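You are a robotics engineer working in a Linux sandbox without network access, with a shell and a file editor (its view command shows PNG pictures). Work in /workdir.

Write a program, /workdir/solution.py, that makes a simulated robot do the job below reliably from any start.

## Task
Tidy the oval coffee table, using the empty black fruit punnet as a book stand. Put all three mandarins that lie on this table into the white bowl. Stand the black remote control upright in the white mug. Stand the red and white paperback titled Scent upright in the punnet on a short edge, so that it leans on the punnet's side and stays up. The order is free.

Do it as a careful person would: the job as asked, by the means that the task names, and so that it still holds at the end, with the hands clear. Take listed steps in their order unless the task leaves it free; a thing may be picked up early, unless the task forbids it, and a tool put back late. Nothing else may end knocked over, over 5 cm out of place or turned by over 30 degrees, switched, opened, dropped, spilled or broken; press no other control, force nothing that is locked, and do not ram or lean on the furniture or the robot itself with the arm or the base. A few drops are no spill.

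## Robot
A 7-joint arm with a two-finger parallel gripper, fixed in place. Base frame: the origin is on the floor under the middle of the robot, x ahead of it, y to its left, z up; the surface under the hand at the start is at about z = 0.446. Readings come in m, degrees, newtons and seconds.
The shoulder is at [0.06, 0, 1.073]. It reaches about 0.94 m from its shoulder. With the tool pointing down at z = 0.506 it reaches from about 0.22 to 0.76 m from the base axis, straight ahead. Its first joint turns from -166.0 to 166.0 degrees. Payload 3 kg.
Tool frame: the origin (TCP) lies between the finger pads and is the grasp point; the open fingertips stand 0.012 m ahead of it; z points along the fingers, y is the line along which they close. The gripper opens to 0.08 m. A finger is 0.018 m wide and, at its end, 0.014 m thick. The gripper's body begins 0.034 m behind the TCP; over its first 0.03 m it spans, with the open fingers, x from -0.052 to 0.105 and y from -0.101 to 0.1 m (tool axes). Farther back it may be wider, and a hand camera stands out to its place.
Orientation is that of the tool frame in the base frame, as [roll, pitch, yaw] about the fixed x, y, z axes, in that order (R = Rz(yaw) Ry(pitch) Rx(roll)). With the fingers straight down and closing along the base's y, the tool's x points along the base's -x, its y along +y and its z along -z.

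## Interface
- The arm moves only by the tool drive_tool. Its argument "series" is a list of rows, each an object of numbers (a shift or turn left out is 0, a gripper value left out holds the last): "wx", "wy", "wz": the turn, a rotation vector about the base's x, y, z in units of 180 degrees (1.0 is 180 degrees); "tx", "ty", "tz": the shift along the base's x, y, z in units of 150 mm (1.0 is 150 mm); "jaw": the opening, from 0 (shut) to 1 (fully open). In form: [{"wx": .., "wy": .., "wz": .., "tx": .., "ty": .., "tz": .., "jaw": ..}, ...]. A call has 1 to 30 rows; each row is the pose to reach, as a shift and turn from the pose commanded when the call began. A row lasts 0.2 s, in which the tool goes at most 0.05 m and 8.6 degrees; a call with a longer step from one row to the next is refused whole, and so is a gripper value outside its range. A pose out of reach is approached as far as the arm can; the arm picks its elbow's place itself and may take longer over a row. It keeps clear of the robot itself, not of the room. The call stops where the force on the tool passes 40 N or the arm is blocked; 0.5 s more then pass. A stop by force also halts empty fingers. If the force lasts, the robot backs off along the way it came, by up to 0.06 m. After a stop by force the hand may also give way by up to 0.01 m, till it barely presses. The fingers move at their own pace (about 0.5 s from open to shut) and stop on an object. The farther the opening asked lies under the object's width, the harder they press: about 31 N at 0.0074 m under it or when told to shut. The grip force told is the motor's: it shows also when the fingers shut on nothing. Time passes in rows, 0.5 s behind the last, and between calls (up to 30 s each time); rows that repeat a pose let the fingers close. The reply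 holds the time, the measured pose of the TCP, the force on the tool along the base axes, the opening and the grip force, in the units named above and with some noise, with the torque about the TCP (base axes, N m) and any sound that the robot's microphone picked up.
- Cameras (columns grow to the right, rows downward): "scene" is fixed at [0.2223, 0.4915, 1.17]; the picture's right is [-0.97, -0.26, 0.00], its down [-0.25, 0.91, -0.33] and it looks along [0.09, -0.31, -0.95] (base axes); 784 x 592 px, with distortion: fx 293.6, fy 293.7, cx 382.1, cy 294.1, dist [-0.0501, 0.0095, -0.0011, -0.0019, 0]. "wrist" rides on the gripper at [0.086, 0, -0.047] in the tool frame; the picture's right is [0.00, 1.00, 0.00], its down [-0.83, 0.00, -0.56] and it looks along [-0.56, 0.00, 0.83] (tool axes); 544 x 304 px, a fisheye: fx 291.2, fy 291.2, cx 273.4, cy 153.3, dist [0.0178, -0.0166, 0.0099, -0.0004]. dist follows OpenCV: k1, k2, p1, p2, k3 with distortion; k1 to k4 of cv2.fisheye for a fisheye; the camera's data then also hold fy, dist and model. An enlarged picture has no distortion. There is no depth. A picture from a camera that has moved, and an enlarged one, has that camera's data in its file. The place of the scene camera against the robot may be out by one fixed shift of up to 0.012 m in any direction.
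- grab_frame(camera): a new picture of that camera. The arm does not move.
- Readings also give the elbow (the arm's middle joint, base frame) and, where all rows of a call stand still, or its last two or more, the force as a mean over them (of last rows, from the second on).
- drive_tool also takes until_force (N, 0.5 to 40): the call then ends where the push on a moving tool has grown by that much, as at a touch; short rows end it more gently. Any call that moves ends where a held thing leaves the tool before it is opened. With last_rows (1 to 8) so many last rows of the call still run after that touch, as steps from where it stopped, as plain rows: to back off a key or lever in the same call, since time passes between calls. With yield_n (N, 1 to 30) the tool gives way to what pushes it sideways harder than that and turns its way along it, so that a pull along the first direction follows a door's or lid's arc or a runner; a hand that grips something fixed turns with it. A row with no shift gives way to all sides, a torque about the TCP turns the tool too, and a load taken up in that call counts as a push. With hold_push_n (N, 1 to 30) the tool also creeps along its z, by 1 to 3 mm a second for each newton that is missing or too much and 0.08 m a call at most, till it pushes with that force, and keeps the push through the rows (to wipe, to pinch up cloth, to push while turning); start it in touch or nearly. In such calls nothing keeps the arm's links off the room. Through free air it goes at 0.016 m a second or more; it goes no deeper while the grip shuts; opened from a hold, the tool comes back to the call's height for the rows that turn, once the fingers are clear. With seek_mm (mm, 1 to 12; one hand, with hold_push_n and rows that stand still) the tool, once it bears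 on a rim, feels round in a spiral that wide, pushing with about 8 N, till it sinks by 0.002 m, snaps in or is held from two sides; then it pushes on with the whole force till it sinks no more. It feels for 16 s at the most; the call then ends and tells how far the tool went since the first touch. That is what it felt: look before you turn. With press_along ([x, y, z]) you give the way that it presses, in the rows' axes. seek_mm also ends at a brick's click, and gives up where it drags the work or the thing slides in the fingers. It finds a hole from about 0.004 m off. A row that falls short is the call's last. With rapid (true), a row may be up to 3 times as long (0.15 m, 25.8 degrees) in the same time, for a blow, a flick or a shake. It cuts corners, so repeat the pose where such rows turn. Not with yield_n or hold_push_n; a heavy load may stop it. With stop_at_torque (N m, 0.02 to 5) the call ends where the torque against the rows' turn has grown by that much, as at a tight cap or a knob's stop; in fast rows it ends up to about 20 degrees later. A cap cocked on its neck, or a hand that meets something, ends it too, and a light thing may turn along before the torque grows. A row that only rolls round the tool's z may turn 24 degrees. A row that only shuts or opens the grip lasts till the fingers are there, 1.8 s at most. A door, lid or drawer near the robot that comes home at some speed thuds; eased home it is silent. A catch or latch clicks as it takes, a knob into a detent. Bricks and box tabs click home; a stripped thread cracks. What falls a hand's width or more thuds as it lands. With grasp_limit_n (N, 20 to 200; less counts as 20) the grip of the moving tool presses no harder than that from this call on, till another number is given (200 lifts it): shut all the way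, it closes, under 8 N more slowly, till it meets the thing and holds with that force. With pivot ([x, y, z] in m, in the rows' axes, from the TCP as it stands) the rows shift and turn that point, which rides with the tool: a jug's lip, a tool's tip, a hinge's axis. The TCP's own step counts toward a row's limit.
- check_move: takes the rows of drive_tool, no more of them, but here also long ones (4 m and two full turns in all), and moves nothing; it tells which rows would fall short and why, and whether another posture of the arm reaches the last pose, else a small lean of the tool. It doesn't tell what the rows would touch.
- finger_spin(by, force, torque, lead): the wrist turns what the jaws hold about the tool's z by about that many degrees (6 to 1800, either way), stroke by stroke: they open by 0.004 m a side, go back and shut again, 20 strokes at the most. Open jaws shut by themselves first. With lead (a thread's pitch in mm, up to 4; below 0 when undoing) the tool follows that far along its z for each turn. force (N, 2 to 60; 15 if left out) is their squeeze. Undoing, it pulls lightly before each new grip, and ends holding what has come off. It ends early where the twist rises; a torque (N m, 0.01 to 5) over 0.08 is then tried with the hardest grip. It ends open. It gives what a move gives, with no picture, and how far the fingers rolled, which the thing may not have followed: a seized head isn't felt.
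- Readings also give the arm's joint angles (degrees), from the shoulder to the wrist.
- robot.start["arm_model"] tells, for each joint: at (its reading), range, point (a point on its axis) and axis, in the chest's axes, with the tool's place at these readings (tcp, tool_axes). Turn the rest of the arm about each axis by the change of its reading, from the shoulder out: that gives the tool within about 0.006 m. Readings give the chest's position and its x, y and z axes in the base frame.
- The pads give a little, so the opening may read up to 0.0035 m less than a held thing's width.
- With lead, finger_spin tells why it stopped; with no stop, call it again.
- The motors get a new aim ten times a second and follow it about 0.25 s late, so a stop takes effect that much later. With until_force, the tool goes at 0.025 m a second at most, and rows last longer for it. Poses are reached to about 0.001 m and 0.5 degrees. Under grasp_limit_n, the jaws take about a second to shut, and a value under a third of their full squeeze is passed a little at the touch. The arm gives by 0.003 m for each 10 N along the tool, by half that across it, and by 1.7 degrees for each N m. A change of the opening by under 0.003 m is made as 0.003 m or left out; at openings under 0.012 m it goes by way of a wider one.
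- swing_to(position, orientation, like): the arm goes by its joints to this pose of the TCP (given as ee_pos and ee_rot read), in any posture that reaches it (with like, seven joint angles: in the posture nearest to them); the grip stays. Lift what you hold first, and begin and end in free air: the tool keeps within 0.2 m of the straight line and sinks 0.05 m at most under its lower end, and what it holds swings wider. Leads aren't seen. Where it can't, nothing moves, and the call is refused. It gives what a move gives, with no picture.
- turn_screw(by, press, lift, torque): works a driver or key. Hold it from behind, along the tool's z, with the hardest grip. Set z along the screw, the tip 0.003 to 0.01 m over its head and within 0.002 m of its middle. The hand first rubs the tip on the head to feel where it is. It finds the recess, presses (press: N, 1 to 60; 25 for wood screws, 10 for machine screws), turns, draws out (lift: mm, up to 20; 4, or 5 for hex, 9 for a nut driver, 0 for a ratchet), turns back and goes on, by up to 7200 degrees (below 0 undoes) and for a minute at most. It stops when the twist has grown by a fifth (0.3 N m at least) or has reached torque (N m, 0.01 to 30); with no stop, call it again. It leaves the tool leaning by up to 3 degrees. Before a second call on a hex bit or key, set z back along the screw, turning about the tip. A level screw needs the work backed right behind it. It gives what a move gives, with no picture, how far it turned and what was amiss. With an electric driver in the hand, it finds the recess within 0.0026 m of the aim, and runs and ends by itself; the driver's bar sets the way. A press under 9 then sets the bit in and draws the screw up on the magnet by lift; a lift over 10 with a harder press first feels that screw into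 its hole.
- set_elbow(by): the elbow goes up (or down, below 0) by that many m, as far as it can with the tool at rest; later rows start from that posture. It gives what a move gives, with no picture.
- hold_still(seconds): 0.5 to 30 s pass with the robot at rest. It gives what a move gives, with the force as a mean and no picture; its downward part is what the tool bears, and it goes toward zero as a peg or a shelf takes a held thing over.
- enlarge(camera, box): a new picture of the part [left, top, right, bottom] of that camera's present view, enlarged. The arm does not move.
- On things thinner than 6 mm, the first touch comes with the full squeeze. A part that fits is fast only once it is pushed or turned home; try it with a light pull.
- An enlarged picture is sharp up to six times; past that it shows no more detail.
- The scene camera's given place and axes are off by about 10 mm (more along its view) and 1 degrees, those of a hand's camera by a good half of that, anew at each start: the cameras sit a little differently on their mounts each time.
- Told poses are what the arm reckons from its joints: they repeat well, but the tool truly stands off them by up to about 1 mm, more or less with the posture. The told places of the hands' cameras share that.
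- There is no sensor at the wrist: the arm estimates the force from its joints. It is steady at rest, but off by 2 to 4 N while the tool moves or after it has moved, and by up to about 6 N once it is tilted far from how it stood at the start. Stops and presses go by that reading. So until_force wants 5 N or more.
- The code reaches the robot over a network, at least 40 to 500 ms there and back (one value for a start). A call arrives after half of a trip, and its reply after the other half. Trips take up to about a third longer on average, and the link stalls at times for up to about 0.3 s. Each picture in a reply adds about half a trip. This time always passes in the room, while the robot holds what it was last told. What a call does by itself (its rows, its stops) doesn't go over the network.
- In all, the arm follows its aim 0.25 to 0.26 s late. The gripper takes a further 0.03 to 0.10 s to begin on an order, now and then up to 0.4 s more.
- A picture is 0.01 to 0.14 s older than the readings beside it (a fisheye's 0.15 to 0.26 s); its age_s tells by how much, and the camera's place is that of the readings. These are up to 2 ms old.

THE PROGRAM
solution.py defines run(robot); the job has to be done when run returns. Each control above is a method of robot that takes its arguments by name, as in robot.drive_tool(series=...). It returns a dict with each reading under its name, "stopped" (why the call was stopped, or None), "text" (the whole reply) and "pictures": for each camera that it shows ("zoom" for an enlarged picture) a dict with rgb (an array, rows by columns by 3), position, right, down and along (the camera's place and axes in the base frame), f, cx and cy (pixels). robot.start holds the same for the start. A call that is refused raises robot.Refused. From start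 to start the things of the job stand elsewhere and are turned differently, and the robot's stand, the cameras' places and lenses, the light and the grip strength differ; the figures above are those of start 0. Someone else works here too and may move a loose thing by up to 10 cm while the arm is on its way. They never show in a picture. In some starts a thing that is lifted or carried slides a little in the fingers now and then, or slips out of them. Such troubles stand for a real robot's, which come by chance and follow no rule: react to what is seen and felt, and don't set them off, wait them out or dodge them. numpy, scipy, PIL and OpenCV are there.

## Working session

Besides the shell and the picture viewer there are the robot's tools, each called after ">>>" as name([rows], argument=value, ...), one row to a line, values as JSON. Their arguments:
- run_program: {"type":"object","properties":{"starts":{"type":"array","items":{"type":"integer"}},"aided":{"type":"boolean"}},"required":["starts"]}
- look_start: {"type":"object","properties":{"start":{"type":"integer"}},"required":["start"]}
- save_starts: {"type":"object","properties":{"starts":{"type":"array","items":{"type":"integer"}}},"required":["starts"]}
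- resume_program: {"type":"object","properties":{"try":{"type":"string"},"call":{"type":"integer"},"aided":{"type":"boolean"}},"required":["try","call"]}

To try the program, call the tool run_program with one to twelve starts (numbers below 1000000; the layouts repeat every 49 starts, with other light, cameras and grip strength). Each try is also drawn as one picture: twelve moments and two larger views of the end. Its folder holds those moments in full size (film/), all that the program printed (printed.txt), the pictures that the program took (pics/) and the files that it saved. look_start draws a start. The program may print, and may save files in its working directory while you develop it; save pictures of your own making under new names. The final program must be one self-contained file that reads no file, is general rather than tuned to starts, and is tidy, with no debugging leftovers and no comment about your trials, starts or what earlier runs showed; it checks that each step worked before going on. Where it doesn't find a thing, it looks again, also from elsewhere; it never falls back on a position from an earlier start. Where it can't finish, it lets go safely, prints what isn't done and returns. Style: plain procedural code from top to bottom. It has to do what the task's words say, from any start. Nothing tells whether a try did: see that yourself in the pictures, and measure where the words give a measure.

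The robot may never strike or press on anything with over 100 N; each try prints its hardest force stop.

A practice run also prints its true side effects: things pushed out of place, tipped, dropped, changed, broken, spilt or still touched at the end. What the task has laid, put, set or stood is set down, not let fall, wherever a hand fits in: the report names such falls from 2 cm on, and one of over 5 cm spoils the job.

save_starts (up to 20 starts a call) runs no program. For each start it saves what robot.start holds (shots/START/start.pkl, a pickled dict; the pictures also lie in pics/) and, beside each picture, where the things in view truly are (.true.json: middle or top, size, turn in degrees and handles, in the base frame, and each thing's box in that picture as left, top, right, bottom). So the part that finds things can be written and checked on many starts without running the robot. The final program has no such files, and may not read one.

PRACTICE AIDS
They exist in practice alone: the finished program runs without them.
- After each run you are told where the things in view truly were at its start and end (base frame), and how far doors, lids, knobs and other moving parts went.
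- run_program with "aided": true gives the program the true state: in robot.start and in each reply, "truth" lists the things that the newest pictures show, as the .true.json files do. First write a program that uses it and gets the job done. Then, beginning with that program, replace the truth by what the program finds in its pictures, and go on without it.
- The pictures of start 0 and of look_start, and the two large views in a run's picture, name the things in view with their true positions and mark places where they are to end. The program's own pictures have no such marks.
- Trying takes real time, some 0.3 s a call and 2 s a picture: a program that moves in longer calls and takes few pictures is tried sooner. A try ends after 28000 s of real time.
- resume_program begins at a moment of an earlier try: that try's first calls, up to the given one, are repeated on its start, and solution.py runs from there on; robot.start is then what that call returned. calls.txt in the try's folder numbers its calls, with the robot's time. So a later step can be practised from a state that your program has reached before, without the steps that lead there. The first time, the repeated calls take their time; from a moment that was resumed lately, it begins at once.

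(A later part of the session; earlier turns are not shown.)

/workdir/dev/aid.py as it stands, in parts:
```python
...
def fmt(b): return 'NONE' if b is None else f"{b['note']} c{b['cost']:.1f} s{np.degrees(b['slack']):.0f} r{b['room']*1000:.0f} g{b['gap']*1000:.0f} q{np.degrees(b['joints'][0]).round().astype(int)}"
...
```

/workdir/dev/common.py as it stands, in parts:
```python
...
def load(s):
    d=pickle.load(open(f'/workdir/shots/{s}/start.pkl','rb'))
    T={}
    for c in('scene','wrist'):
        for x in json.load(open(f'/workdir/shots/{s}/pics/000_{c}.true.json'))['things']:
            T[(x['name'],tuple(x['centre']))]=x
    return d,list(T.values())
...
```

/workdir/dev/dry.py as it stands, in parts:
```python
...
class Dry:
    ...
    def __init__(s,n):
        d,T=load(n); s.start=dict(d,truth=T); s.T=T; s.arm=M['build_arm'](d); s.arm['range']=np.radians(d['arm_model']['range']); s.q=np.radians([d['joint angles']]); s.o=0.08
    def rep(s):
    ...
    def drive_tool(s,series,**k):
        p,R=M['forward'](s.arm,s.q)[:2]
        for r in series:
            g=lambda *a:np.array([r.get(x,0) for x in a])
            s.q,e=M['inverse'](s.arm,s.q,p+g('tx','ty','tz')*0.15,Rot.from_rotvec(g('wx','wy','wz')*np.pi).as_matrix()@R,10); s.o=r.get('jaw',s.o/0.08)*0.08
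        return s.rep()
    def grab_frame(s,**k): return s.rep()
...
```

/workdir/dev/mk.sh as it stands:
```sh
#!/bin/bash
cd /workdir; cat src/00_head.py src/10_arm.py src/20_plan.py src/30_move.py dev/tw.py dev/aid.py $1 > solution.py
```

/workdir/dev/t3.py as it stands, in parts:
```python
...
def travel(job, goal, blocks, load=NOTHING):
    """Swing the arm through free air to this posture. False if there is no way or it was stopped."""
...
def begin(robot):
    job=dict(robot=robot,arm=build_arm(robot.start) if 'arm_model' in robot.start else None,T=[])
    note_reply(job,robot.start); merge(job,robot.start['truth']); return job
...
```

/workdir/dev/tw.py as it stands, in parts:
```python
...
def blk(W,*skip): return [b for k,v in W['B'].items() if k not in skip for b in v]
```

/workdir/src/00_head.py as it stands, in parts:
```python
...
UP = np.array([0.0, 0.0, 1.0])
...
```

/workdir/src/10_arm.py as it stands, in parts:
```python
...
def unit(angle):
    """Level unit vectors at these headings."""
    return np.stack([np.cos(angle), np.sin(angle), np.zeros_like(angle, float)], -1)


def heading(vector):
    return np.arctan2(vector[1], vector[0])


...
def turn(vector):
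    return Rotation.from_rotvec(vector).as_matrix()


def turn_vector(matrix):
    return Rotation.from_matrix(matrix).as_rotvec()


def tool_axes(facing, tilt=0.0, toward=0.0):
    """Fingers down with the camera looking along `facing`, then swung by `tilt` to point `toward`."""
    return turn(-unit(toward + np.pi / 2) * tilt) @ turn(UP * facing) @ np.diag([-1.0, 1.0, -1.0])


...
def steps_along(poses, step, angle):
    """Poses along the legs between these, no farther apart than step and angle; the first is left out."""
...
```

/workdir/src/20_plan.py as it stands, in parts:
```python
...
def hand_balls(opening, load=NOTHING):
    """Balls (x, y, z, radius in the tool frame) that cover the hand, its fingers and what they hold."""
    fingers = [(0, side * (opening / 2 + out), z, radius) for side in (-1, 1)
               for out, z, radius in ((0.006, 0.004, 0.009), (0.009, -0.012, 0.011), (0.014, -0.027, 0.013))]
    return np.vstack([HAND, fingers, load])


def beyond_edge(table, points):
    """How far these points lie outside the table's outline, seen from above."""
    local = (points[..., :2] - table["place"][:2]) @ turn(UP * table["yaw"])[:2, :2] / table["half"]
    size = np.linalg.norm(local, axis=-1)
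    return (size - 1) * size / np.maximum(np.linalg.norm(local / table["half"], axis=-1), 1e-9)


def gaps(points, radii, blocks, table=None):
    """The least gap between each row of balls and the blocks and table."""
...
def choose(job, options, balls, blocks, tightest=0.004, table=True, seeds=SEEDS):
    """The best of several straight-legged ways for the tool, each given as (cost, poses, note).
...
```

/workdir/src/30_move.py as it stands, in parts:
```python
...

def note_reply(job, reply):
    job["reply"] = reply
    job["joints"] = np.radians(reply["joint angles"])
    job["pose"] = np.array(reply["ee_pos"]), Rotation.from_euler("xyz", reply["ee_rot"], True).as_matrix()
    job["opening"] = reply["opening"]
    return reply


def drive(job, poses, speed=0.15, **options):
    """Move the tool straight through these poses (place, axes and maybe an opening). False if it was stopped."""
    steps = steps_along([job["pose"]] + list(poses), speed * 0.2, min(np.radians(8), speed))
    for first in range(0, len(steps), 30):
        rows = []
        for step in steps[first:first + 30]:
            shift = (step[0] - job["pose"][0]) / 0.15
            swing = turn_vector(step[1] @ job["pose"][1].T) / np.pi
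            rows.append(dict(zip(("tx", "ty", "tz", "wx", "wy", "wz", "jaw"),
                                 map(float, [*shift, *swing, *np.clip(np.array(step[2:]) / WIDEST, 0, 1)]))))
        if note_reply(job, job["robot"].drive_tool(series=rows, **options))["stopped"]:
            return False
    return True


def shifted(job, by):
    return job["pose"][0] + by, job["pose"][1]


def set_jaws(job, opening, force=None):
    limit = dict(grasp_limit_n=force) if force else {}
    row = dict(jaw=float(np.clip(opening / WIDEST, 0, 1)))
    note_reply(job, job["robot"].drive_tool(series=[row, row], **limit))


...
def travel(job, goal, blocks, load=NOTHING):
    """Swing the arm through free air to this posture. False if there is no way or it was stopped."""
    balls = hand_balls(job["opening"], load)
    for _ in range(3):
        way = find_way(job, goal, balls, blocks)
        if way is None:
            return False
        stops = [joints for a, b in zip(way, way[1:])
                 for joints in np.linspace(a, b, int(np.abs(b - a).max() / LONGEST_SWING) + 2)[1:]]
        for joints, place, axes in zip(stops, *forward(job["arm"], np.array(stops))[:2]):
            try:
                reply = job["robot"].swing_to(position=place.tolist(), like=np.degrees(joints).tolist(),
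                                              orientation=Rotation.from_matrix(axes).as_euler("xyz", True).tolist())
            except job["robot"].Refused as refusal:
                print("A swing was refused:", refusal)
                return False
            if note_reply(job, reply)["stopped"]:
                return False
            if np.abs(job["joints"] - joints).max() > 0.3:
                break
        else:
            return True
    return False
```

View /workdir/start0/pics/000_scene.png

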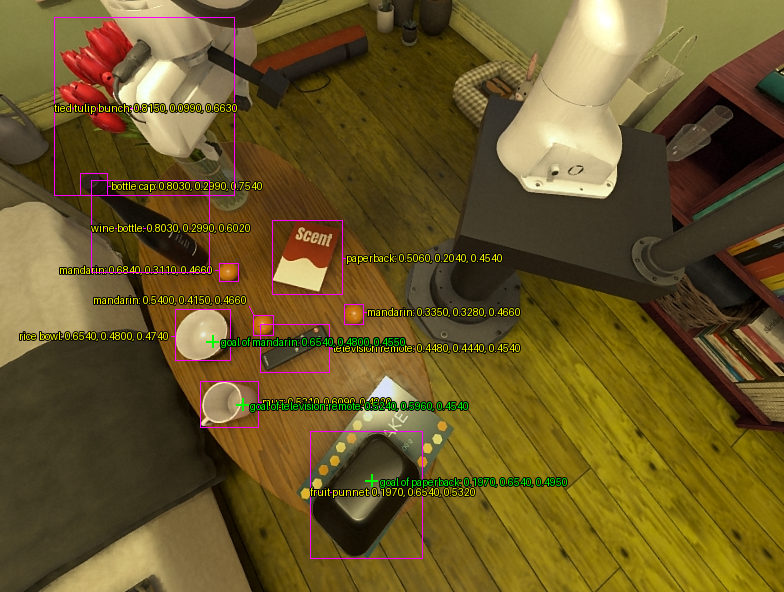

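View /workdir/runs/011_start12/film.png

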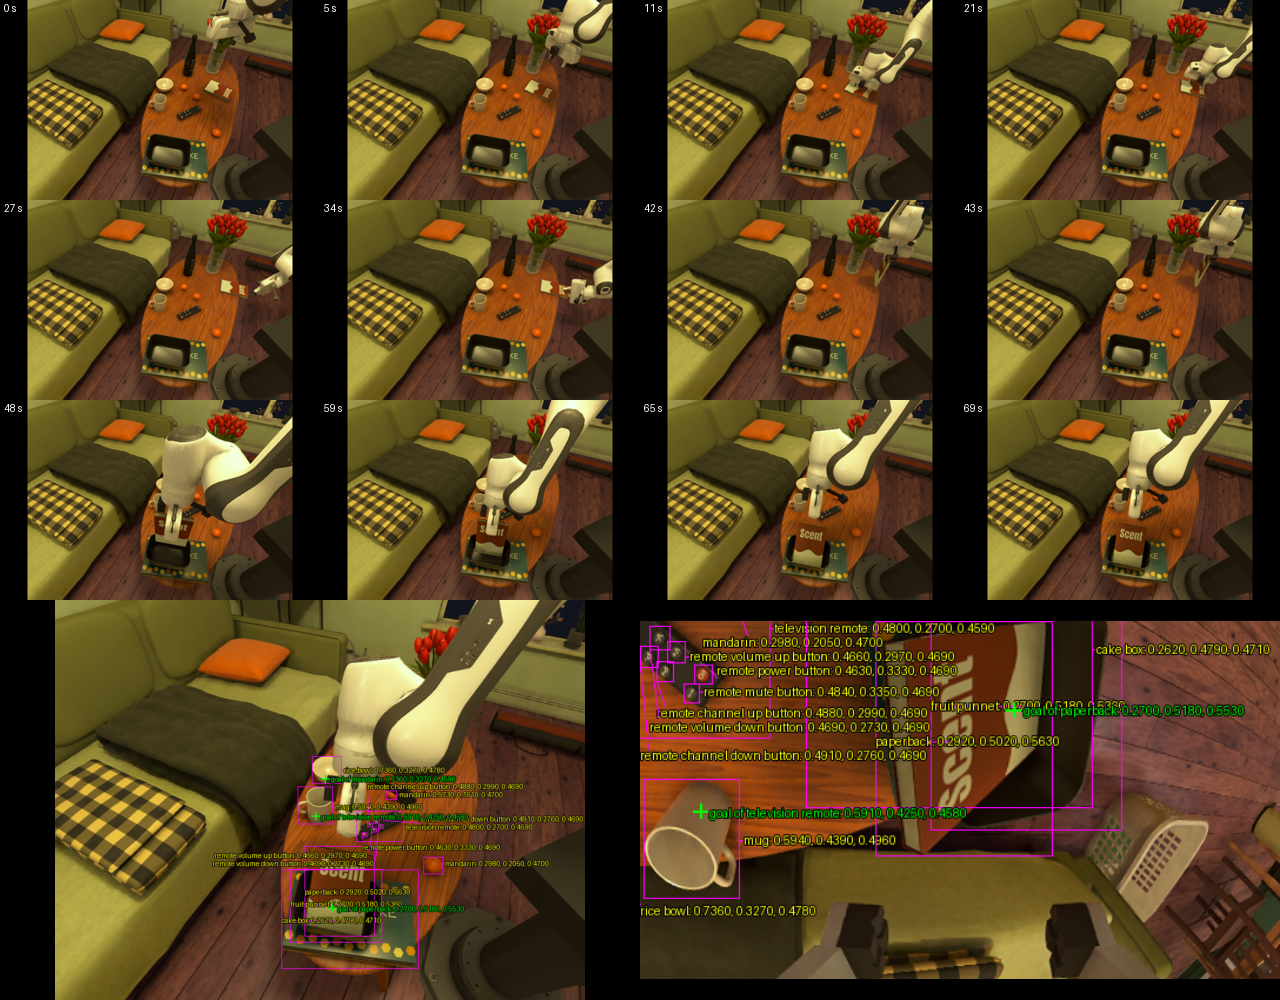

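```bash
cd /workdir && python - <<'E'
s=open('src/30_move.py').read()
s=s.replace('''def note_reply(job, reply):
    job["reply"] = reply
''','''def note_reply(job, reply, aim=None):
    """Keep the readings, and the pose that the next rows will count from."""
    job["reply"] = reply
''').replace('''    job["opening"] = reply["opening"]
    return reply
''','''    job["opening"] = reply["opening"]
    arrived = aim and not reply["stopped"] and np.linalg.norm(aim[0] - job["pose"][0]) < 0.008
    job["aim"] = aim[:2] if arrived else job["pose"]
    return reply
''').replace('''steps_along([job["pose"]] + list(poses)''','''steps_along([job["aim"]] + list(poses)''').replace('''(step[0] - job["pose"][0]) / 0.15''','''(step[0] - job["aim"][0]) / 0.15''').replace('''turn_vector(step[1] @ job["pose"][1].T) / np.pi''','''turn_vector(step[1] @ job["aim"][1].T) / np.pi''').replace('''job["robot"].drive_tool(series=rows, **options))["stopped"]''','''job["robot"].drive_tool(series=rows, **options), step)["stopped"]''').replace('''return job["pose"][0] + by, job["pose"][1]''','''return job["aim"][0] + by, job["aim"][1]''').replace('''series=[row, row], **limit))''','''series=[row, row], **limit), job["aim"])''').replace('''if note_reply(job, reply)["stopped"]''','''if note_reply(job, reply, (place, axes))["stopped"]''')
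open('src/30_move.py','w').write(s)
E
cat > dev/e4.py <<'E'
def st(job,tag):
    r=job['robot'].enlarge(camera='scene',box=[300,340,540,520]); T={x['name']:x for x in r['truth']}
    b,p=T['paperback'],T['fruit punnet']; print(tag,'book',b['centre'],b['yaw'],b['tilt'],b['foot_top_z'],'pun',p['centre'],p['yaw'],p['tilt'],p['foot_top_z'],'F',job['reply']['ft_force'],job['opening'],job['reply']['stopped'] and 'STOP'); return b,p
def run(robot):
    job=dict(robot=robot); note_reply(job,robot.start)
    m=np.array([0.274,0.515,0.496]); y=np.radians(-123); R=job['pose'][1]; v=unit(y+np.pi/2)
    R=tool_axes(y+np.pi)
    b,p=st(job,'start'); H=job['pose'][0][2]-b['foot_top_z'][0]; off=(np.array(b['centre'])-job['pose'][0])@v; print('H',H,'off',off)
    foot=m+v*OFF
    drive(job,[(foot+UP*(H+0.004)-v*off,R)],0.03); st(job,'near')
    drive(job,[shifted(job,-UP*0.02)],0.008,until_force=5); st(job,'touch'); 
    corner=np.array([*job['aim'][0][:2],job['aim'][0][2]-H])+v*(0.008+off); p0=job['aim'][0]
    for a in ANG:
        L=turn(np.cross(UP,v)*np.radians(a)); drive(job,[(corner+L@(p0-corner),L@R)],0.03); st(job,'lean%d'%a)
    for w in (0.02,0.03,0.04,0.055): set_jaws(job,w); st(job,'open')
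    drive(job,[shifted(job,L@UP*0.06)],0.05); robot.hold_still(seconds=3); st(job,'off'); robot.hold_still(seconds=20); st(job,'late')
OFF=0.034; ANG=(6,9,11)
E
bash dev/mk.sh dev/e4.py
```

```text
(no output)
```

>>> resume_program(try="011_start12", call=41, aided=true)

```text
start 12: the program ran to its end; ended at 92 s after 24 calls; force stops 0; side effects: none; picture: runs/012_start12/film.png
truly, at the start (base frame, m): mandarin middle [0.573, 0.161, 0.47], turned 104.0 degrees; rice bowl middle [0.736, 0.327, 0.478], turned 33.0 degrees; mandarin middle [0.687, 0.197, 0.47], turned 163.0 degrees; television remote middle [0.48, 0.27, 0.459], turned 6.0 degrees; mug middle [0.594, 0.439, 0.496], turned 79.0 degrees; paperback middle [0.57, -0.035, 0.458], turned 32.0 degrees; fruit punnet middle [0.274, 0.515, 0.536], turned -123.0 degrees; mandarin middle [0.298, 0.205, 0.47], turned -166.0 degrees; bottle cap middle [0.828, 0.083, 0.759], turned 11.0 degrees; remote volume down button middle [0.469, 0.273, 0.469], slid to -0.0 (shut 0.0, open 0.002); remote channel down button middle [0.491, 0.276, 0.469], slid to -0.0 (shut 0.0, open 0.002); remote volume up button middle [0.466, 0.297, 0.469], slid to -0.0 (shut 0.0, open 0.002); remote channel up button middle [0.488, 0.299, 0.469], slid to -0.0 (shut 0.0, open 0.002)
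truly, at the end (base frame, m): mandarin middle [0.573, 0.161, 0.47], turned 104.0 degrees; rice bowl middle [0.736, 0.327, 0.478], turned 33.0 degrees; mandarin middle [0.687, 0.197, 0.47], turned 163.0 degrees; television remote middle [0.48, 0.27, 0.459], turned 6.0 degrees; mug middle [0.594, 0.439, 0.496], turned 79.0 degrees; paperback middle [0.317, 0.484, 0.589], turned 147.0 degrees; fruit punnet middle [0.274, 0.515, 0.536], turned -123.0 degrees; mandarin middle [0.298, 0.205, 0.47], turned -166.0 degrees; cake box middle [0.262, 0.479, 0.471], turned -119.0 degrees; remote power button middle [0.463, 0.333, 0.469], slid to -0.0 (shut 0.0, open 0.002); remote mute button middle [0.484, 0.335, 0.469], slid to -0.0 (shut 0.0, open 0.002); remote volume up button middle [0.466, 0.297, 0.469], slid to -0.0 (shut 0.0, open 0.002); remote channel up button middle [0.488, 0.299, 0.469], slid to -0.0 (shut 0.0, open 0.002); remote volume down button middle [0.469, 0.273, 0.469], slid to -0.0 (shut 0.0, open 0.002); remote channel down button middle [0.491, 0.276, 0.469], slid to -0.0 (shut 0.0, open 0.002)
truly, parts that move: remote volume down button slides from 0 (shut) to 2 (open) mm: -0 at the start, -0 to -0 on the way, -0 at the end; remote channel down button slides from 0 (shut) to 2 (open) mm: -0 at the start, -0 to -0 on the way, -0 at the end; remote volume up button slides from 0 (shut) to 2 (open) mm: -0 at the start, -0 to -0 on the way, -0 at the end; remote channel up button slides from 0 (shut) to 2 (open) mm: -0 at the start, -0 to -0 on the way, -0 at the end; remote mute button slides from 0 (shut) to 2 (open) mm: -0 at the start, -0 to -0 on the way, -0 at the end; remote power button slides from 0 (shut) to 2 (open) mm: -0 at the start, -0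 to -0 on the way, -0 at the end
start book [0.291, 0.503, 0.602] -144.0 90 [0.508, 0.696] pun [0.274, 0.515, 0.536] -123.0 0 [0.492, 0.58] F [0.9, 0.1, -1.9] 0.0159 None
H 0.17800000000000005 off -0.0017906113459784654
near book [0.3, 0.496, 0.594] -140.0 90 [0.5, 0.689] pun [0.274, 0.515, 0.536] -123.0 0 [0.492, 0.58] F [-0.3, 1.4, -2.9] 0.0159 None
touch book [0.301, 0.496, 0.59] -138.0 90 [0.496, 0.685] pun [0.274, 0.515, 0.536] -123.0 0 [0.492, 0.58] F [-1.5, 0.2, -1.6] 0.0159 STOP
lean6 book [0.309, 0.49, 0.591] 154.0 84 [0.496, 0.686] pun [0.274, 0.515, 0.536] -123.0 0 [0.492, 0.58] F [-0.5, 0.6, -3.0] 0.0159 None
lean9 book [0.313, 0.487, 0.59] 151.0 81 [0.496, 0.685] pun [0.274, 0.515, 0.536] -123.0 0 [0.492, 0.58] F [-1.4, -0.8, 0.6] 0.0159 None
lean11 book [0.316, 0.486, 0.59] 150.0 79 [0.496, 0.684] pun [0.274, 0.515, 0.536] -123.0 0 [0.492, 0.58] F [0.1, -1.3, 1.1] 0.0159 None
open book [0.316, 0.484, 0.589] 147.0 78 [0.496, 0.682] pun [0.274, 0.515, 0.536] -123.0 0 [0.492, 0.58] F [0.9, -1.5, 1.1] 0.02 None
open book [0.317, 0.484, 0.589] 147.0 77 [0.496, 0.682] pun [0.274, 0.515, 0.536] -123.0 0 [0.492, 0.58] F [0.7, -1.4, 1.2] 0.03 None
open book [0.317, 0.484, 0.589] 147.0 77 [0.496, 0.682] pun [0.274, 0.515, 0.536] -123.0 0 [0.492, 0.58] F [0.7, -1.4, 1.2] 0.04 None
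open book [0.317, 0.484, 0.589] 147.0 77 [0.496, 0.682] pun [0.274, 0.515, 0.536] -123.0 0 [0.492, 0.58] F [0.8, -1.4, 1.2] 0.055 None
off book [0.317, 0.484, 0.589] 147.0 77 [0.496, 0.682] pun [0.274, 0.515, 0.536] -123.0 0 [0.492, 0.58] F [0.4, 1.8, 0.4] 0.055 None
late book [0.317, 0.484, 0.589] 147.0 77 [0.496, 0.682] pun [0.274, 0.515, 0.536] -123.0 0 [0.492, 0.58] F [0.4, 1.8, 0.4] 0.055 None
```

```bash
cd /workdir && sed -i 's/^OFF=.*/OFF=0.027; ANG=(6,9,11,15)/' dev/e4.py && bash dev/mk.sh dev/e4.py
```

```text
(no output)
```

>>> resume_program(try="011_start12", call=41, aided=true)

```text
start 12: the program ran to its end; ended at 92 s after 26 calls; force stops 0; side effects: none; picture: runs/013_start12/film.png
truly, at the start (base frame, m): mandarin middle [0.573, 0.161, 0.47], turned 104.0 degrees; rice bowl middle [0.736, 0.327, 0.478], turned 33.0 degrees; mandarin middle [0.687, 0.197, 0.47], turned 163.0 degrees; television remote middle [0.48, 0.27, 0.459], turned 6.0 degrees; mug middle [0.594, 0.439, 0.496], turned 79.0 degrees; paperback middle [0.57, -0.035, 0.458], turned 32.0 degrees; fruit punnet middle [0.274, 0.515, 0.536], turned -123.0 degrees; mandarin middle [0.298, 0.205, 0.47], turned -166.0 degrees; bottle cap middle [0.828, 0.083, 0.759], turned 11.0 degrees; remote volume down button middle [0.469, 0.273, 0.469], slid to -0.0 (shut 0.0, open 0.002); remote channel down button middle [0.491, 0.276, 0.469], slid to -0.0 (shut 0.0, open 0.002); remote volume up button middle [0.466, 0.297, 0.469], slid to -0.0 (shut 0.0, open 0.002); remote channel up button middle [0.488, 0.299, 0.469], slid to -0.0 (shut 0.0, open 0.002)
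truly, at the end (base frame, m): mandarin middle [0.573, 0.161, 0.47], turned 104.0 degrees; rice bowl middle [0.736, 0.327, 0.478], turned 33.0 degrees; television remote middle [0.48, 0.27, 0.459], turned 6.0 degrees; mug middle [0.594, 0.439, 0.496], turned 79.0 degrees; paperback middle [0.318, 0.484, 0.587], turned 147.0 degrees; fruit punnet middle [0.274, 0.515, 0.536], turned -123.0 degrees; mandarin middle [0.298, 0.205, 0.47], turned -166.0 degrees; cake box middle [0.262, 0.479, 0.471], turned -119.0 degrees; remote power button middle [0.463, 0.333, 0.469], slid to -0.0 (shut 0.0, open 0.002); remote mute button middle [0.484, 0.335, 0.469], slid to -0.0 (shut 0.0, open 0.002); remote volume up button middle [0.466, 0.297, 0.469], slid to -0.0 (shut 0.0, open 0.002); remote channel up button middle [0.488, 0.299, 0.469], slid to -0.0 (shut 0.0, open 0.002); remote volume down button middle [0.469, 0.273, 0.469], slid to -0.0 (shut 0.0, open 0.002); remote channel down button middle [0.491, 0.276, 0.469], slid to -0.0 (shut 0.0, open 0.002)
truly, parts that move: remote volume down button slides from 0 (shut) to 2 (open) mm: -0 at the start, -0 to -0 on the way, -0 at the end; remote channel down button slides from 0 (shut) to 2 (open) mm: -0 at the start, -0 to -0 on the way, -0 at the end; remote volume up button slides from 0 (shut) to 2 (open) mm: -0 at the start, -0 to -0 on the way, -0 at the end; remote channel up button slides from 0 (shut) to 2 (open) mm: -0 at the start, -0 to -0 on the way, -0 at the end; remote power button slides from 0 (shut) to 2 (open) mm: -0 at the start, -0 to -0 on the way, -0 at the end; remote mute button slides from 0 (shut) to 2 (open) mm: -0 at the start, -0 to -0 on the way, -0 at the end
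start book [0.291, 0.503, 0.602] -144.0 90 [0.508, 0.696] pun [0.274, 0.515, 0.536] -123.0 0 [0.492, 0.58] F [0.9, 0.1, -1.9] 0.0159 None
H 0.17800000000000005 off -0.0017361474424769686
near book [0.295, 0.499, 0.594] -141.0 90 [0.5, 0.688] pun [0.274, 0.515, 0.536] -123.0 0 [0.492, 0.58] F [-0.3, 0.7, -1.8] 0.0159 None
touch book [0.295, 0.499, 0.59] -136.0 90 [0.496, 0.684] pun [0.274, 0.515, 0.536] -123.0 0 [0.492, 0.58] F [-0.8, 0.5, -2.2] 0.0159 STOP
lean6 book [0.303, 0.494, 0.591] 154.0 84 [0.496, 0.686] pun [0.274, 0.515, 0.536] -123.0 0 [0.492, 0.58] F [0.3, 0.0, -2.2] 0.0159 None
lean9 book [0.308, 0.491, 0.591] 152.0 81 [0.496, 0.685] pun [0.274, 0.515, 0.536] -123.0 0 [0.492, 0.58] F [-1.5, -0.2, -2.1] 0.0159 None
lean11 book [0.31, 0.49, 0.591] 152.0 79 [0.496, 0.685] pun [0.274, 0.515, 0.536] -123.0 0 [0.492, 0.58] F [-1.0, 0.2, -0.4] 0.0159 None
lean15 book [0.316, 0.486, 0.59] 150.0 75 [0.496, 0.683] pun [0.274, 0.515, 0.536] -123.0 0 [0.492, 0.58] F [-1.0, -0.9, -0.5] 0.0159 None
open book [0.314, 0.486, 0.588] 147.0 73 [0.496, 0.68] pun [0.274, 0.515, 0.536] -123.0 0 [0.492, 0.58] F [-0.8, -0.5, 0.7] 0.02 None
open book [0.316, 0.484, 0.587] 147.0 72 [0.496, 0.679] pun [0.274, 0.515, 0.536] -123.0 0 [0.492, 0.58] F [-0.5, -1.4, 0.5] 0.0301 None
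open book [0.318, 0.484, 0.587] 147.0 70 [0.496, 0.678] pun [0.274, 0.515, 0.536] -123.0 0 [0.492, 0.58] F [-0.7, -1.2, 0.6] 0.0401 None
open book [0.318, 0.484, 0.587] 147.0 70 [0.496, 0.678] pun [0.274, 0.515, 0.536] -123.0 0 [0.492, 0.58] F [-0.7, -1.2, 0.5] 0.0551 None
off book [0.318, 0.484, 0.587] 147.0 70 [0.496, 0.678] pun [0.274, 0.515, 0.536] -123.0 0 [0.492, 0.58] F [0.6, -0.2, 1.2] 0.0551 None
late book [0.318, 0.484, 0.587] 147.0 70 [0.496, 0.678] pun [0.274, 0.515, 0.536] -123.0 0 [0.492, 0.58] F [0.6, -0.2, 1.2] 0.0551 None
```

```bash
cd /workdir && sed -i 's/^OFF=.*/OFF=0.041; ANG=(4,7,9)/' dev/e4.py && bash dev/mk.sh dev/e4.py
```

```text
(no output)
```

>>> resume_program(try="011_start12", call=41, aided=true)

```text
start 12: the program ran to its end; ended at 91 s after 24 calls; force stops 0; side effects: none; picture: runs/014_start12/film.png
truly, at the start (base frame, m): mandarin middle [0.573, 0.161, 0.47], turned 104.0 degrees; rice bowl middle [0.736, 0.327, 0.478], turned 33.0 degrees; mandarin middle [0.687, 0.197, 0.47], turned 163.0 degrees; television remote middle [0.48, 0.27, 0.459], turned 6.0 degrees; mug middle [0.594, 0.439, 0.496], turned 79.0 degrees; paperback middle [0.57, -0.035, 0.458], turned 32.0 degrees; fruit punnet middle [0.274, 0.515, 0.536], turned -123.0 degrees; mandarin middle [0.298, 0.205, 0.47], turned -166.0 degrees; bottle cap middle [0.828, 0.083, 0.759], turned 11.0 degrees; remote volume down button middle [0.469, 0.273, 0.469], slid to -0.0 (shut 0.0, open 0.002); remote channel down button middle [0.491, 0.276, 0.469], slid to -0.0 (shut 0.0, open 0.002); remote volume up button middle [0.466, 0.297, 0.469], slid to -0.0 (shut 0.0, open 0.002); remote channel up button middle [0.488, 0.299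, 0.469], slid to -0.0 (shut 0.0, open 0.002)
truly, at the end (base frame, m): mandarin middle [0.573, 0.161, 0.47], turned 104.0 degrees; rice bowl middle [0.736, 0.327, 0.478], turned 33.0 degrees; mandarin middle [0.687, 0.197, 0.47], turned 163.0 degrees; television remote middle [0.48, 0.27, 0.459], turned 6.0 degrees; mug middle [0.594, 0.439, 0.496], turned 79.0 degrees; paperback middle [0.318, 0.484, 0.59], turned 146.0 degrees; fruit punnet middle [0.275, 0.514, 0.536], turned -124.0 degrees; mandarin middle [0.298, 0.205, 0.47], turned -166.0 degrees; cake box middle [0.262, 0.479, 0.471], turned -119.0 degrees; remote power button middle [0.463, 0.333, 0.469], slid to -0.0 (shut 0.0, open 0.002); remote mute button middle [0.484, 0.335, 0.469], slid to -0.0 (shut 0.0, open 0.002); remote volume up button middle [0.466, 0.297, 0.469], slid to -0.0 (shut 0.0, open 0.002); remote channel up button middle [0.488, 0.299, 0.469], slid to -0.0 (shut 0.0, open 0.002); remote volume down button middle [0.469, 0.273, 0.469], slid to -0.0 (shut 0.0, open 0.002); remote channel down button middle [0.491, 0.276, 0.469], slid to -0.0 (shut 0.0, open 0.002)
truly, parts that move: remote volume down button slides from 0 (shut) to 2 (open) mm: -0 at the start, -0 to -0 on the way, -0 at the end; remote channel down button slides from 0 (shut) to 2 (open) mm: -0 at the start, -0 to -0 on the way, -0 at the end; remote volume up button slides from 0 (shut) to 2 (open) mm: -0 at the start, -0 to -0 on the way, -0 at the end; remote channel up button slides from 0 (shut) to 2 (open) mm: -0 at the start, -0 to -0 on the way, -0 at the end; remote power button slides from 0 (shut) to 2 (open) mm: -0 at the start, -0 to -0 on the way, -0 at the end; remote mute button slides from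 0 (shut) to 2 (open) mm: -0 at the start, -0 to -0 on the way, -0 at the end
start book [0.291, 0.503, 0.602] -144.0 90 [0.508, 0.696] pun [0.274, 0.515, 0.536] -123.0 0 [0.492, 0.58] F [0.9, 0.1, -1.9] 0.0159 None
H 0.17800000000000005 off -0.0017906113459784654
near book [0.306, 0.492, 0.594] -141.0 90 [0.499, 0.688] pun [0.274, 0.514, 0.536] -123.0 0 [0.492, 0.58] F [1.5, -0.5, -2.8] 0.0159 None
touch book [0.306, 0.492, 0.59] -141.0 90 [0.496, 0.684] pun [0.275, 0.514, 0.536] -123.0 0 [0.492, 0.58] F [-1.5, 0.5, -2.0] 0.0159 STOP
lean4 book [0.312, 0.488, 0.591] 156.0 86 [0.496, 0.686] pun [0.275, 0.514, 0.536] -123.0 0 [0.492, 0.58] F [0.4, 0.7, -3.7] 0.0159 None
lean7 book [0.316, 0.485, 0.591] 152.0 83 [0.496, 0.685] pun [0.275, 0.514, 0.536] -123.0 0 [0.492, 0.58] F [-1.6, -0.5, -2.4] 0.0159 None
lean9 book [0.319, 0.484, 0.591] 152.0 81 [0.496, 0.686] pun [0.276, 0.514, 0.536] -124.0 0 [0.492, 0.581] F [-1.0, 0.0, 1.3] 0.0159 None
open book [0.318, 0.484, 0.59] 146.0 81 [0.496, 0.683] pun [0.275, 0.514, 0.536] -124.0 0 [0.492, 0.58] F [-1.0, 0.3, 1.4] 0.02 None
open book [0.318, 0.484, 0.59] 146.0 81 [0.496, 0.683] pun [0.275, 0.514, 0.536] -124.0 0 [0.492, 0.58] F [-1.0, 0.3, 1.5] 0.03 None
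open book [0.318, 0.484, 0.59] 146.0 81 [0.496, 0.683] pun [0.275, 0.514, 0.536] -124.0 0 [0.492, 0.58] F [-1.0, 0.3, 1.5] 0.04 None
open book [0.318, 0.484, 0.59] 146.0 81 [0.496, 0.683] pun [0.275, 0.514, 0.536] -124.0 0 [0.492, 0.58] F [-1.0, 0.3, 1.5] 0.055 None
off book [0.318, 0.484, 0.59] 146.0 81 [0.496, 0.683] pun [0.275, 0.514, 0.536] -124.0 0 [0.492, 0.58] F [0.3, 0.9, -0.9] 0.055 None
late book [0.318, 0.484, 0.59] 146.0 81 [0.496, 0.683] pun [0.275, 0.514, 0.536] -124.0 0 [0.492, 0.58] F [0.3, 0.9, -0.9] 0.055 None
```

```bash
cd /workdir && cat dev/e2.py; python - <<'E'
import sys; sys.path.insert(0,'dev')
from common import *
import collections
P=np.array([load(s)[0]['ee_pos'] for s in range(49)]); print(P.min(0),P.max(0)); print(np.array([load(s)[0]['ee_rot'] for s in range(0,49,6)]))
print(collections.Counter(x['name'] for s in range(49) for x in load(s)[1]))
d,T=load(0); print([x for x in T if x['name'] in('cake box','tied tulip bunch','wine bottle','television remote','mug')]); print({k:(v if k!='rgb' else 0) for k,v in d['pictures']['wrist'].items()})
E
```

```text
def run(robot):
    job=begin(robot); z=job['z']; S=job['arm']['shoulder']
    bowl=np.array(G(job,'rice bowl')[0]['centre']); bowl[2]=z; out=heading(bowl-S); opts=[]; W=job['W']
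    for w in (0.024,0.04,0.055,0.07):
      for tilt in (10,15,20,25):
        for side in (-1,1):
          for sk in (-30,-15,0,15,30):
            o=out+np.radians(sk)
            R=tool_axes(o+side*np.pi/2,np.radians(tilt),o); far=R[:,1]*np.sign(R[:,1]@unit(o))
            wall=bowl-unit(o)*0.054+UP*0.055
            p=wall+far*(0.012-w/2); p2=wall-unit(o)*(w/2-0.012)
            opts.append((w*30+abs(sk)/30+abs(tilt-18)/10,[(p+UP*0.05,R),(p,R),(p2,R),(wall-unit(out)*0.11,R)],(w,tilt,side,sk)))
    b=choose(job,opts,hand_balls(0.025),blk(W,'bowl','m0','m1','m2')); print('bowl',fmt(b),np.degrees(b['joints'][1]))
    w=b['note'][0]
    set_jaws(job,w); print(travel(job,b['joints'][0],blk(W))); brief(job)
    drive(job,b['poses'][1:2],0.05); brief(job,'at');  zoom_on(job,bowl,50,('rice bowl',)); snap(job,'wrist')
    for k in range(1,7): drive(job,[between(b['poses'][1],b['poses'][2],k/6)+(w+(0.014-w)*k/6,)],0.05); brief(job,'hook')
    zoom_on(job,bowl,50,('rice bowl',))
    set_jaws(job,0,20); brief(job,'shut'); zoom_on(job,bowl,50,('rice bowl',)); snap(job,'wrist')
    drive(job,b['poses'][3:],0.05); brief(job,'pulled'); zoom_on(job,bowl,50,('rice bowl',))
    set_jaws(job,0.025); drive(job,[shifted(job,-job['pose'][1][:,2]*0.06)]); zoom_on(job,bowl,50,('rice bowl',))
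[-0.0023 -0.3828  0.7939] [0.6407 0.5395 0.8972]
[[-1.800e+02  1.000e-01 -1.800e+02]
 [-1.800e+02  0.000e+00 -1.800e+02]
 [ 1.799e+02  0.000e+00 -1.796e+02]
 [ 1.799e+02  1.000e-01  1.800e+02]
 [-1.799e+02  1.000e-01  1.800e+02]
 [-1.800e+02  0.000e+00 -1.800e+02]
 [ 1.800e+02  0.000e+00  1.799e+02]
 [ 1.800e+02  1.000e-01 -1.800e+02]
 [-1.800e+02  0.000e+00  1.800e+02]]
Counter({'mandarin': 147, 'rice bowl': 49, 'television remote': 49, 'mug': 49, 'paperback': 49, 'fruit punnet': 49, 'remote channel up button': 33, 'remote volume up button': 32, 'remote volume down button': 32, 'remote channel down button': 32, 'remote mute button': 31, 'remote power button': 30, 'bottle cap': 26, 'tied tulip bunch': 19, 'cake box': 15, 'wine bottle': 14, 'flower vase': 10})
[{'name': 'television remote', 'centre': [0.448, 0.444, 0.454], 'size': [0.044, 0.165, 0.017], 'yaw': 134.0, 'tilt': 0, 'foot_top_z': [0.446, 0.463], 'box': [373, -47, 449, 50]}, {'name': 'mug', 'centre': [0.531, 0.609, 0.492], 'size': [0.109, 0.076, 0.092], 'yaw': 61.0, 'tilt': 0, 'foot_top_z': [0.446, 0.538], 'box': [456, 34, 523, 97]}, {'name': 'tied tulip bunch', 'centre': [0.815, 0.099, 0.663], 'size': [0.281, 0.26, 0.417], 'yaw': -131.0, 'tilt': 0, 'foot_top_z': [0.454, 0.871], 'box': [90, 178, 292, 371]}, {'name': 'wine bottle', 'centre': [0.803, 0.299, 0.602], 'size': [0.077, 0.077, 0.313], 'yaw': 19.0, 'tilt': 0, 'foot_top_z': [0.446, 0.759], 'box': [295, 161, 356, 311]}]
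{'position': array([0.4306, 0.2159, 0.9179]), 'right': array([-0.0011,  1.    ,  0.002 ]), 'down': array([ 8.265e-01, -2.000e-04,  5.629e-01]), 'along': array([ 0.5629,  0.0024, -0.8265]), 'f': 291.2, 'cx': 273.4, 'cy': 153.3, 'fy': 291.2, 'dist': array([ 0.0178, -0.0166,  0.0099, -0.0004]), 'model': 'fisheye', 'age_s': 0.202, 'rgb': 0}
```

```bash
cd /workdir && cat > dev/e5.py <<'E'
import pickle
def view_pose(job,target,distance,facing,lean):
    axes=tool_axes(facing,lean-np.radians(34),facing); along=unit(facing)*np.sin(lean)-UP*np.cos(lean)
    return target-along*distance-axes@np.array([0.086,0,-0.047]),axes
def shot(job,log,tag):
    note_reply(job,job['robot'].hold_still(seconds=0.5),job['aim']); r=job['robot'].grab_frame(camera='wrist')
    log.append(dict(tag=tag,pic=r['pictures']['wrist'],pose=job['pose'],opening=job['opening'],truth=r['truth'],joints=job['joints']))
def run(robot):
    job=begin(robot); z=job['z']; S=job['arm']['shoulder']; W=job['W']; log=[]; real=job['table']
    log.append(dict(tag='start',pic=robot.start['pictures']['wrist'],pose=job['pose'],opening=job['opening'],truth=robot.start['truth'],joints=job['joints']))
    drive(job,[shifted(job,UP*(0.98-job['pose'][0][2]))],0.2)
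    job['table']=dict(place=UP*0.9,yaw=0,half=np.array([2.,2.])); az=heading(job['pose'][0]-S)
    for d,f,lean in ((0,0,15),(-25,0,15),(25,0,15),(0,70,20),(0,-70,20),(0,0,35)):
        a=az+np.radians(d); t=np.array([S[0],S[1],0.45])+unit(a)*0.56
        opts=[(abs(k)+abs(h-0.6)*5,[view_pose(job,t,h/np.cos(np.radians(lean+k*10)),a+np.radians(f),np.radians(lean+k*10))],(k,h)) for k in (-1,0,1) for h in (0.6,0.64)]
        b=choose(job,opts,hand_balls(0.08),[]); ok=b and travel(job,b['joints'][0],[]); print(d,f,lean,fmt(b),ok)
        if ok: shot(job,log,'high')
    job['table']=real; B=blk(W)
    grid=[real['place']+turn(UP*real['yaw'])@np.array([u,v,0]) for u in np.arange(-0.3,0.3,0.02) for v in np.arange(-0.2,0.1,0.02)]
    opts=[]
    for p in grid:
        g=gaps((p+UP*0.012)[None],np.zeros(1),B,None)
        if g>0.06 and beyond_edge(real,p)<-0.04:
            R=tool_axes(heading(p-S)); opts.append((-5*min(g,0.1)+abs(np.linalg.norm((p-S)[:2])-0.5)*3,[(p+UP*0.1,R),(p+UP*0.012,R)],p))
    b=choose(job,opts,hand_balls(0.02),B); t=b['note']; a=heading(t-S)
    for f,lean in ((-75,25),(75,25),(0,5),(0,45)):
        opts=[(abs(k)+abs(h-0.28)*10,[view_pose(job,t,h,a+np.radians(f+k*15),np.radians(lean))],(k,h)) for k in (-1,0,1) for h in (0.28,0.33,0.38)]
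        c=choose(job,opts,hand_balls(0.08),B,0.03); ok=c and travel(job,c['joints'][0],B); print(f,lean,fmt(c),ok)
        if ok: shot(job,log,'low')
    set_jaws(job,0.02); travel(job,b['joints'][0],B); drive(job,[(t+UP*0.025,b['poses'][0][1])],0.1); drive(job,[shifted(job,-UP*0.03)],0.008,until_force=6)
    touch=job['pose'][0]; print('touch',touch[2]-0.012-z,job['reply']['stopped'] is not None); drive(job,[shifted(job,UP*0.1)])
    pickle.dump(dict(log=log,touch=touch,z=z,scene=robot.start['pictures']['scene'],T=job['T']),open('survey.pkl','wb'))
E
bash dev/mk.sh dev/e5.py; cat > /tmp/p.py <<'E'
s=open('/workdir/dev/dry.py').read()
s=s.replace("s.start=dict(d,truth=T)","s.start=dict(d,truth=T,stopped=None)")
open('/workdir/dev/dry.py','w').write(s)
E
python /tmp/p.py; cd /tmp; time python /workdir/dev/dry.py 1 2 3 | cut -c1-150
```

```text
===== 1
0 0 15 (0, 0.6) c0.2 s44 r87 g105 q[ 68   3   2 126   0  69   0] True
-25 0 15 (0, 0.6) c0.0 s44 r87 g105 q[ 47   3  -2 126   0  69   0] True
25 0 15 (0, 0.6) c0.1 s44 r87 g105 q[ 93   3   2 126   0  69   0] True
0 70 20 (0, 0.6) c0.2 s43 r68 g113 q[ 70   4 -12 127 -17  52 -71] True
0 -70 20 (0, 0.6) c0.3 s43 r68 g113 q[ 77   4   5 127  17  52  70] True
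0 0 35 (-1, 0.6) c1.2 s17 r87 g121 q[ 81 -22 -11 153  -5  58   4] True
-75 25 (0, 0.28) c0.2 s44 r73 g144 q[ 83  46  -4 126  53  15  33] True
75 25 (0, 0.28) c0.2 s36 r68 g164 q[ 80  46 -11 130  -3   7 -70] True
0 5 (0, 0.28) c0.2 s42 r88 g128 q[ 85  55 -15 102  17  55 -11] True
0 45 (0, 0.28) c1.2 s21 r27 g113 q[ 105   52  -20  130  135   16 -111] True
touch -0.01700000000000007 False
===== 2
0 0 15 (0, 0.6) c0.1 s44 r87 g105 q[  8   3   0 126   0  69   0] True
-25 0 15 (0, 0.6) c0.0 s44 r87 g105 q[-15   3  -2 126   0  69   0] True
25 0 15 (0, 0.6) c0.1 s44 r87 g105 q[ 31   3   2 126   0  69   0] True
0 70 20 (0, 0.6) c0.2 s43 r68 g113 q[  8   4 -12 127 -17  52 -71] True
0 -70 20 (0, 0.6) c0.3 s43 r68 g113 q[ 15   4   5 127  17  52  70] True
0 0 35 (-1, 0.6) c1.2 s17 r87 g121 q[ 19 -22 -11 153  -5  58   4] True
-75 25 (0, 0.28) c0.2 s36 r78 g149 q[ 24  44   3 134  67   7  19] True
75 25 (0, 0.28) c0.2 s27 r68 g122 q[ 27  45 -12 141  -2  -2 -70] True
0 5 (0, 0.28) c0.2 s47 r88 g144 q[ 32  50 -15 116  19  46 -13] True
0 45 (0, 0.28) c0.5 s12 r55 g145 q[  61   54  -25  139  144   24 -114] True
touch -0.01700000000000007 False
===== 3
0 0 15 (0, 0.6) c0.2 s44 r87 g105 q[ 70   3   2 126   0  69   0] True
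-25 0 15 (0, 0.6) c0.0 s44 r87 g105 q[ 49   3  -2 126   0  69   0] True
25 0 15 (0, 0.6) c0.1 s44 r87 g105 q[ 95   3   2 126   0  69   0] True
0 70 20 (0, 0.6) c0.2 s43 r68 g113 q[ 72   4 -12 127 -17  52 -71] True
0 -70 20 (0, 0.6) c0.3 s42 r68 g113 q[ 79   4   4 127  17  52  71] True
0 0 35 (-1, 0.6) c1.2 s17 r87 g121 q[ 83 -22 -11 153  -5  58   4] True
-75 25 (0, 0.28) c0.3 s44 r72 g64 q[ 38  53  -9 111  45  24  42] True
75 25 NONE None
0 5 (0, 0.38) c1.2 s45 r67 g36 q[ 34  52 -13  89  11  69  -7] True
0 45 (0, 0.28) c0.3 s39 r68 g75 q[ 51  57 -16 118 115  10 -94] True
touch -0.01700000000000007 False
real	0m2.428s
user	0m2.468s
sys	0m0.089s
```

```bash
cd /workdir && sed -i 's/,(0,-70,20),(0,0,35))/,(0,-70,20))/; s/,(0,5),(0,45))/,(0,5))/' dev/e5.py && bash dev/mk.sh dev/e5.py
```

```text
(no output)
```

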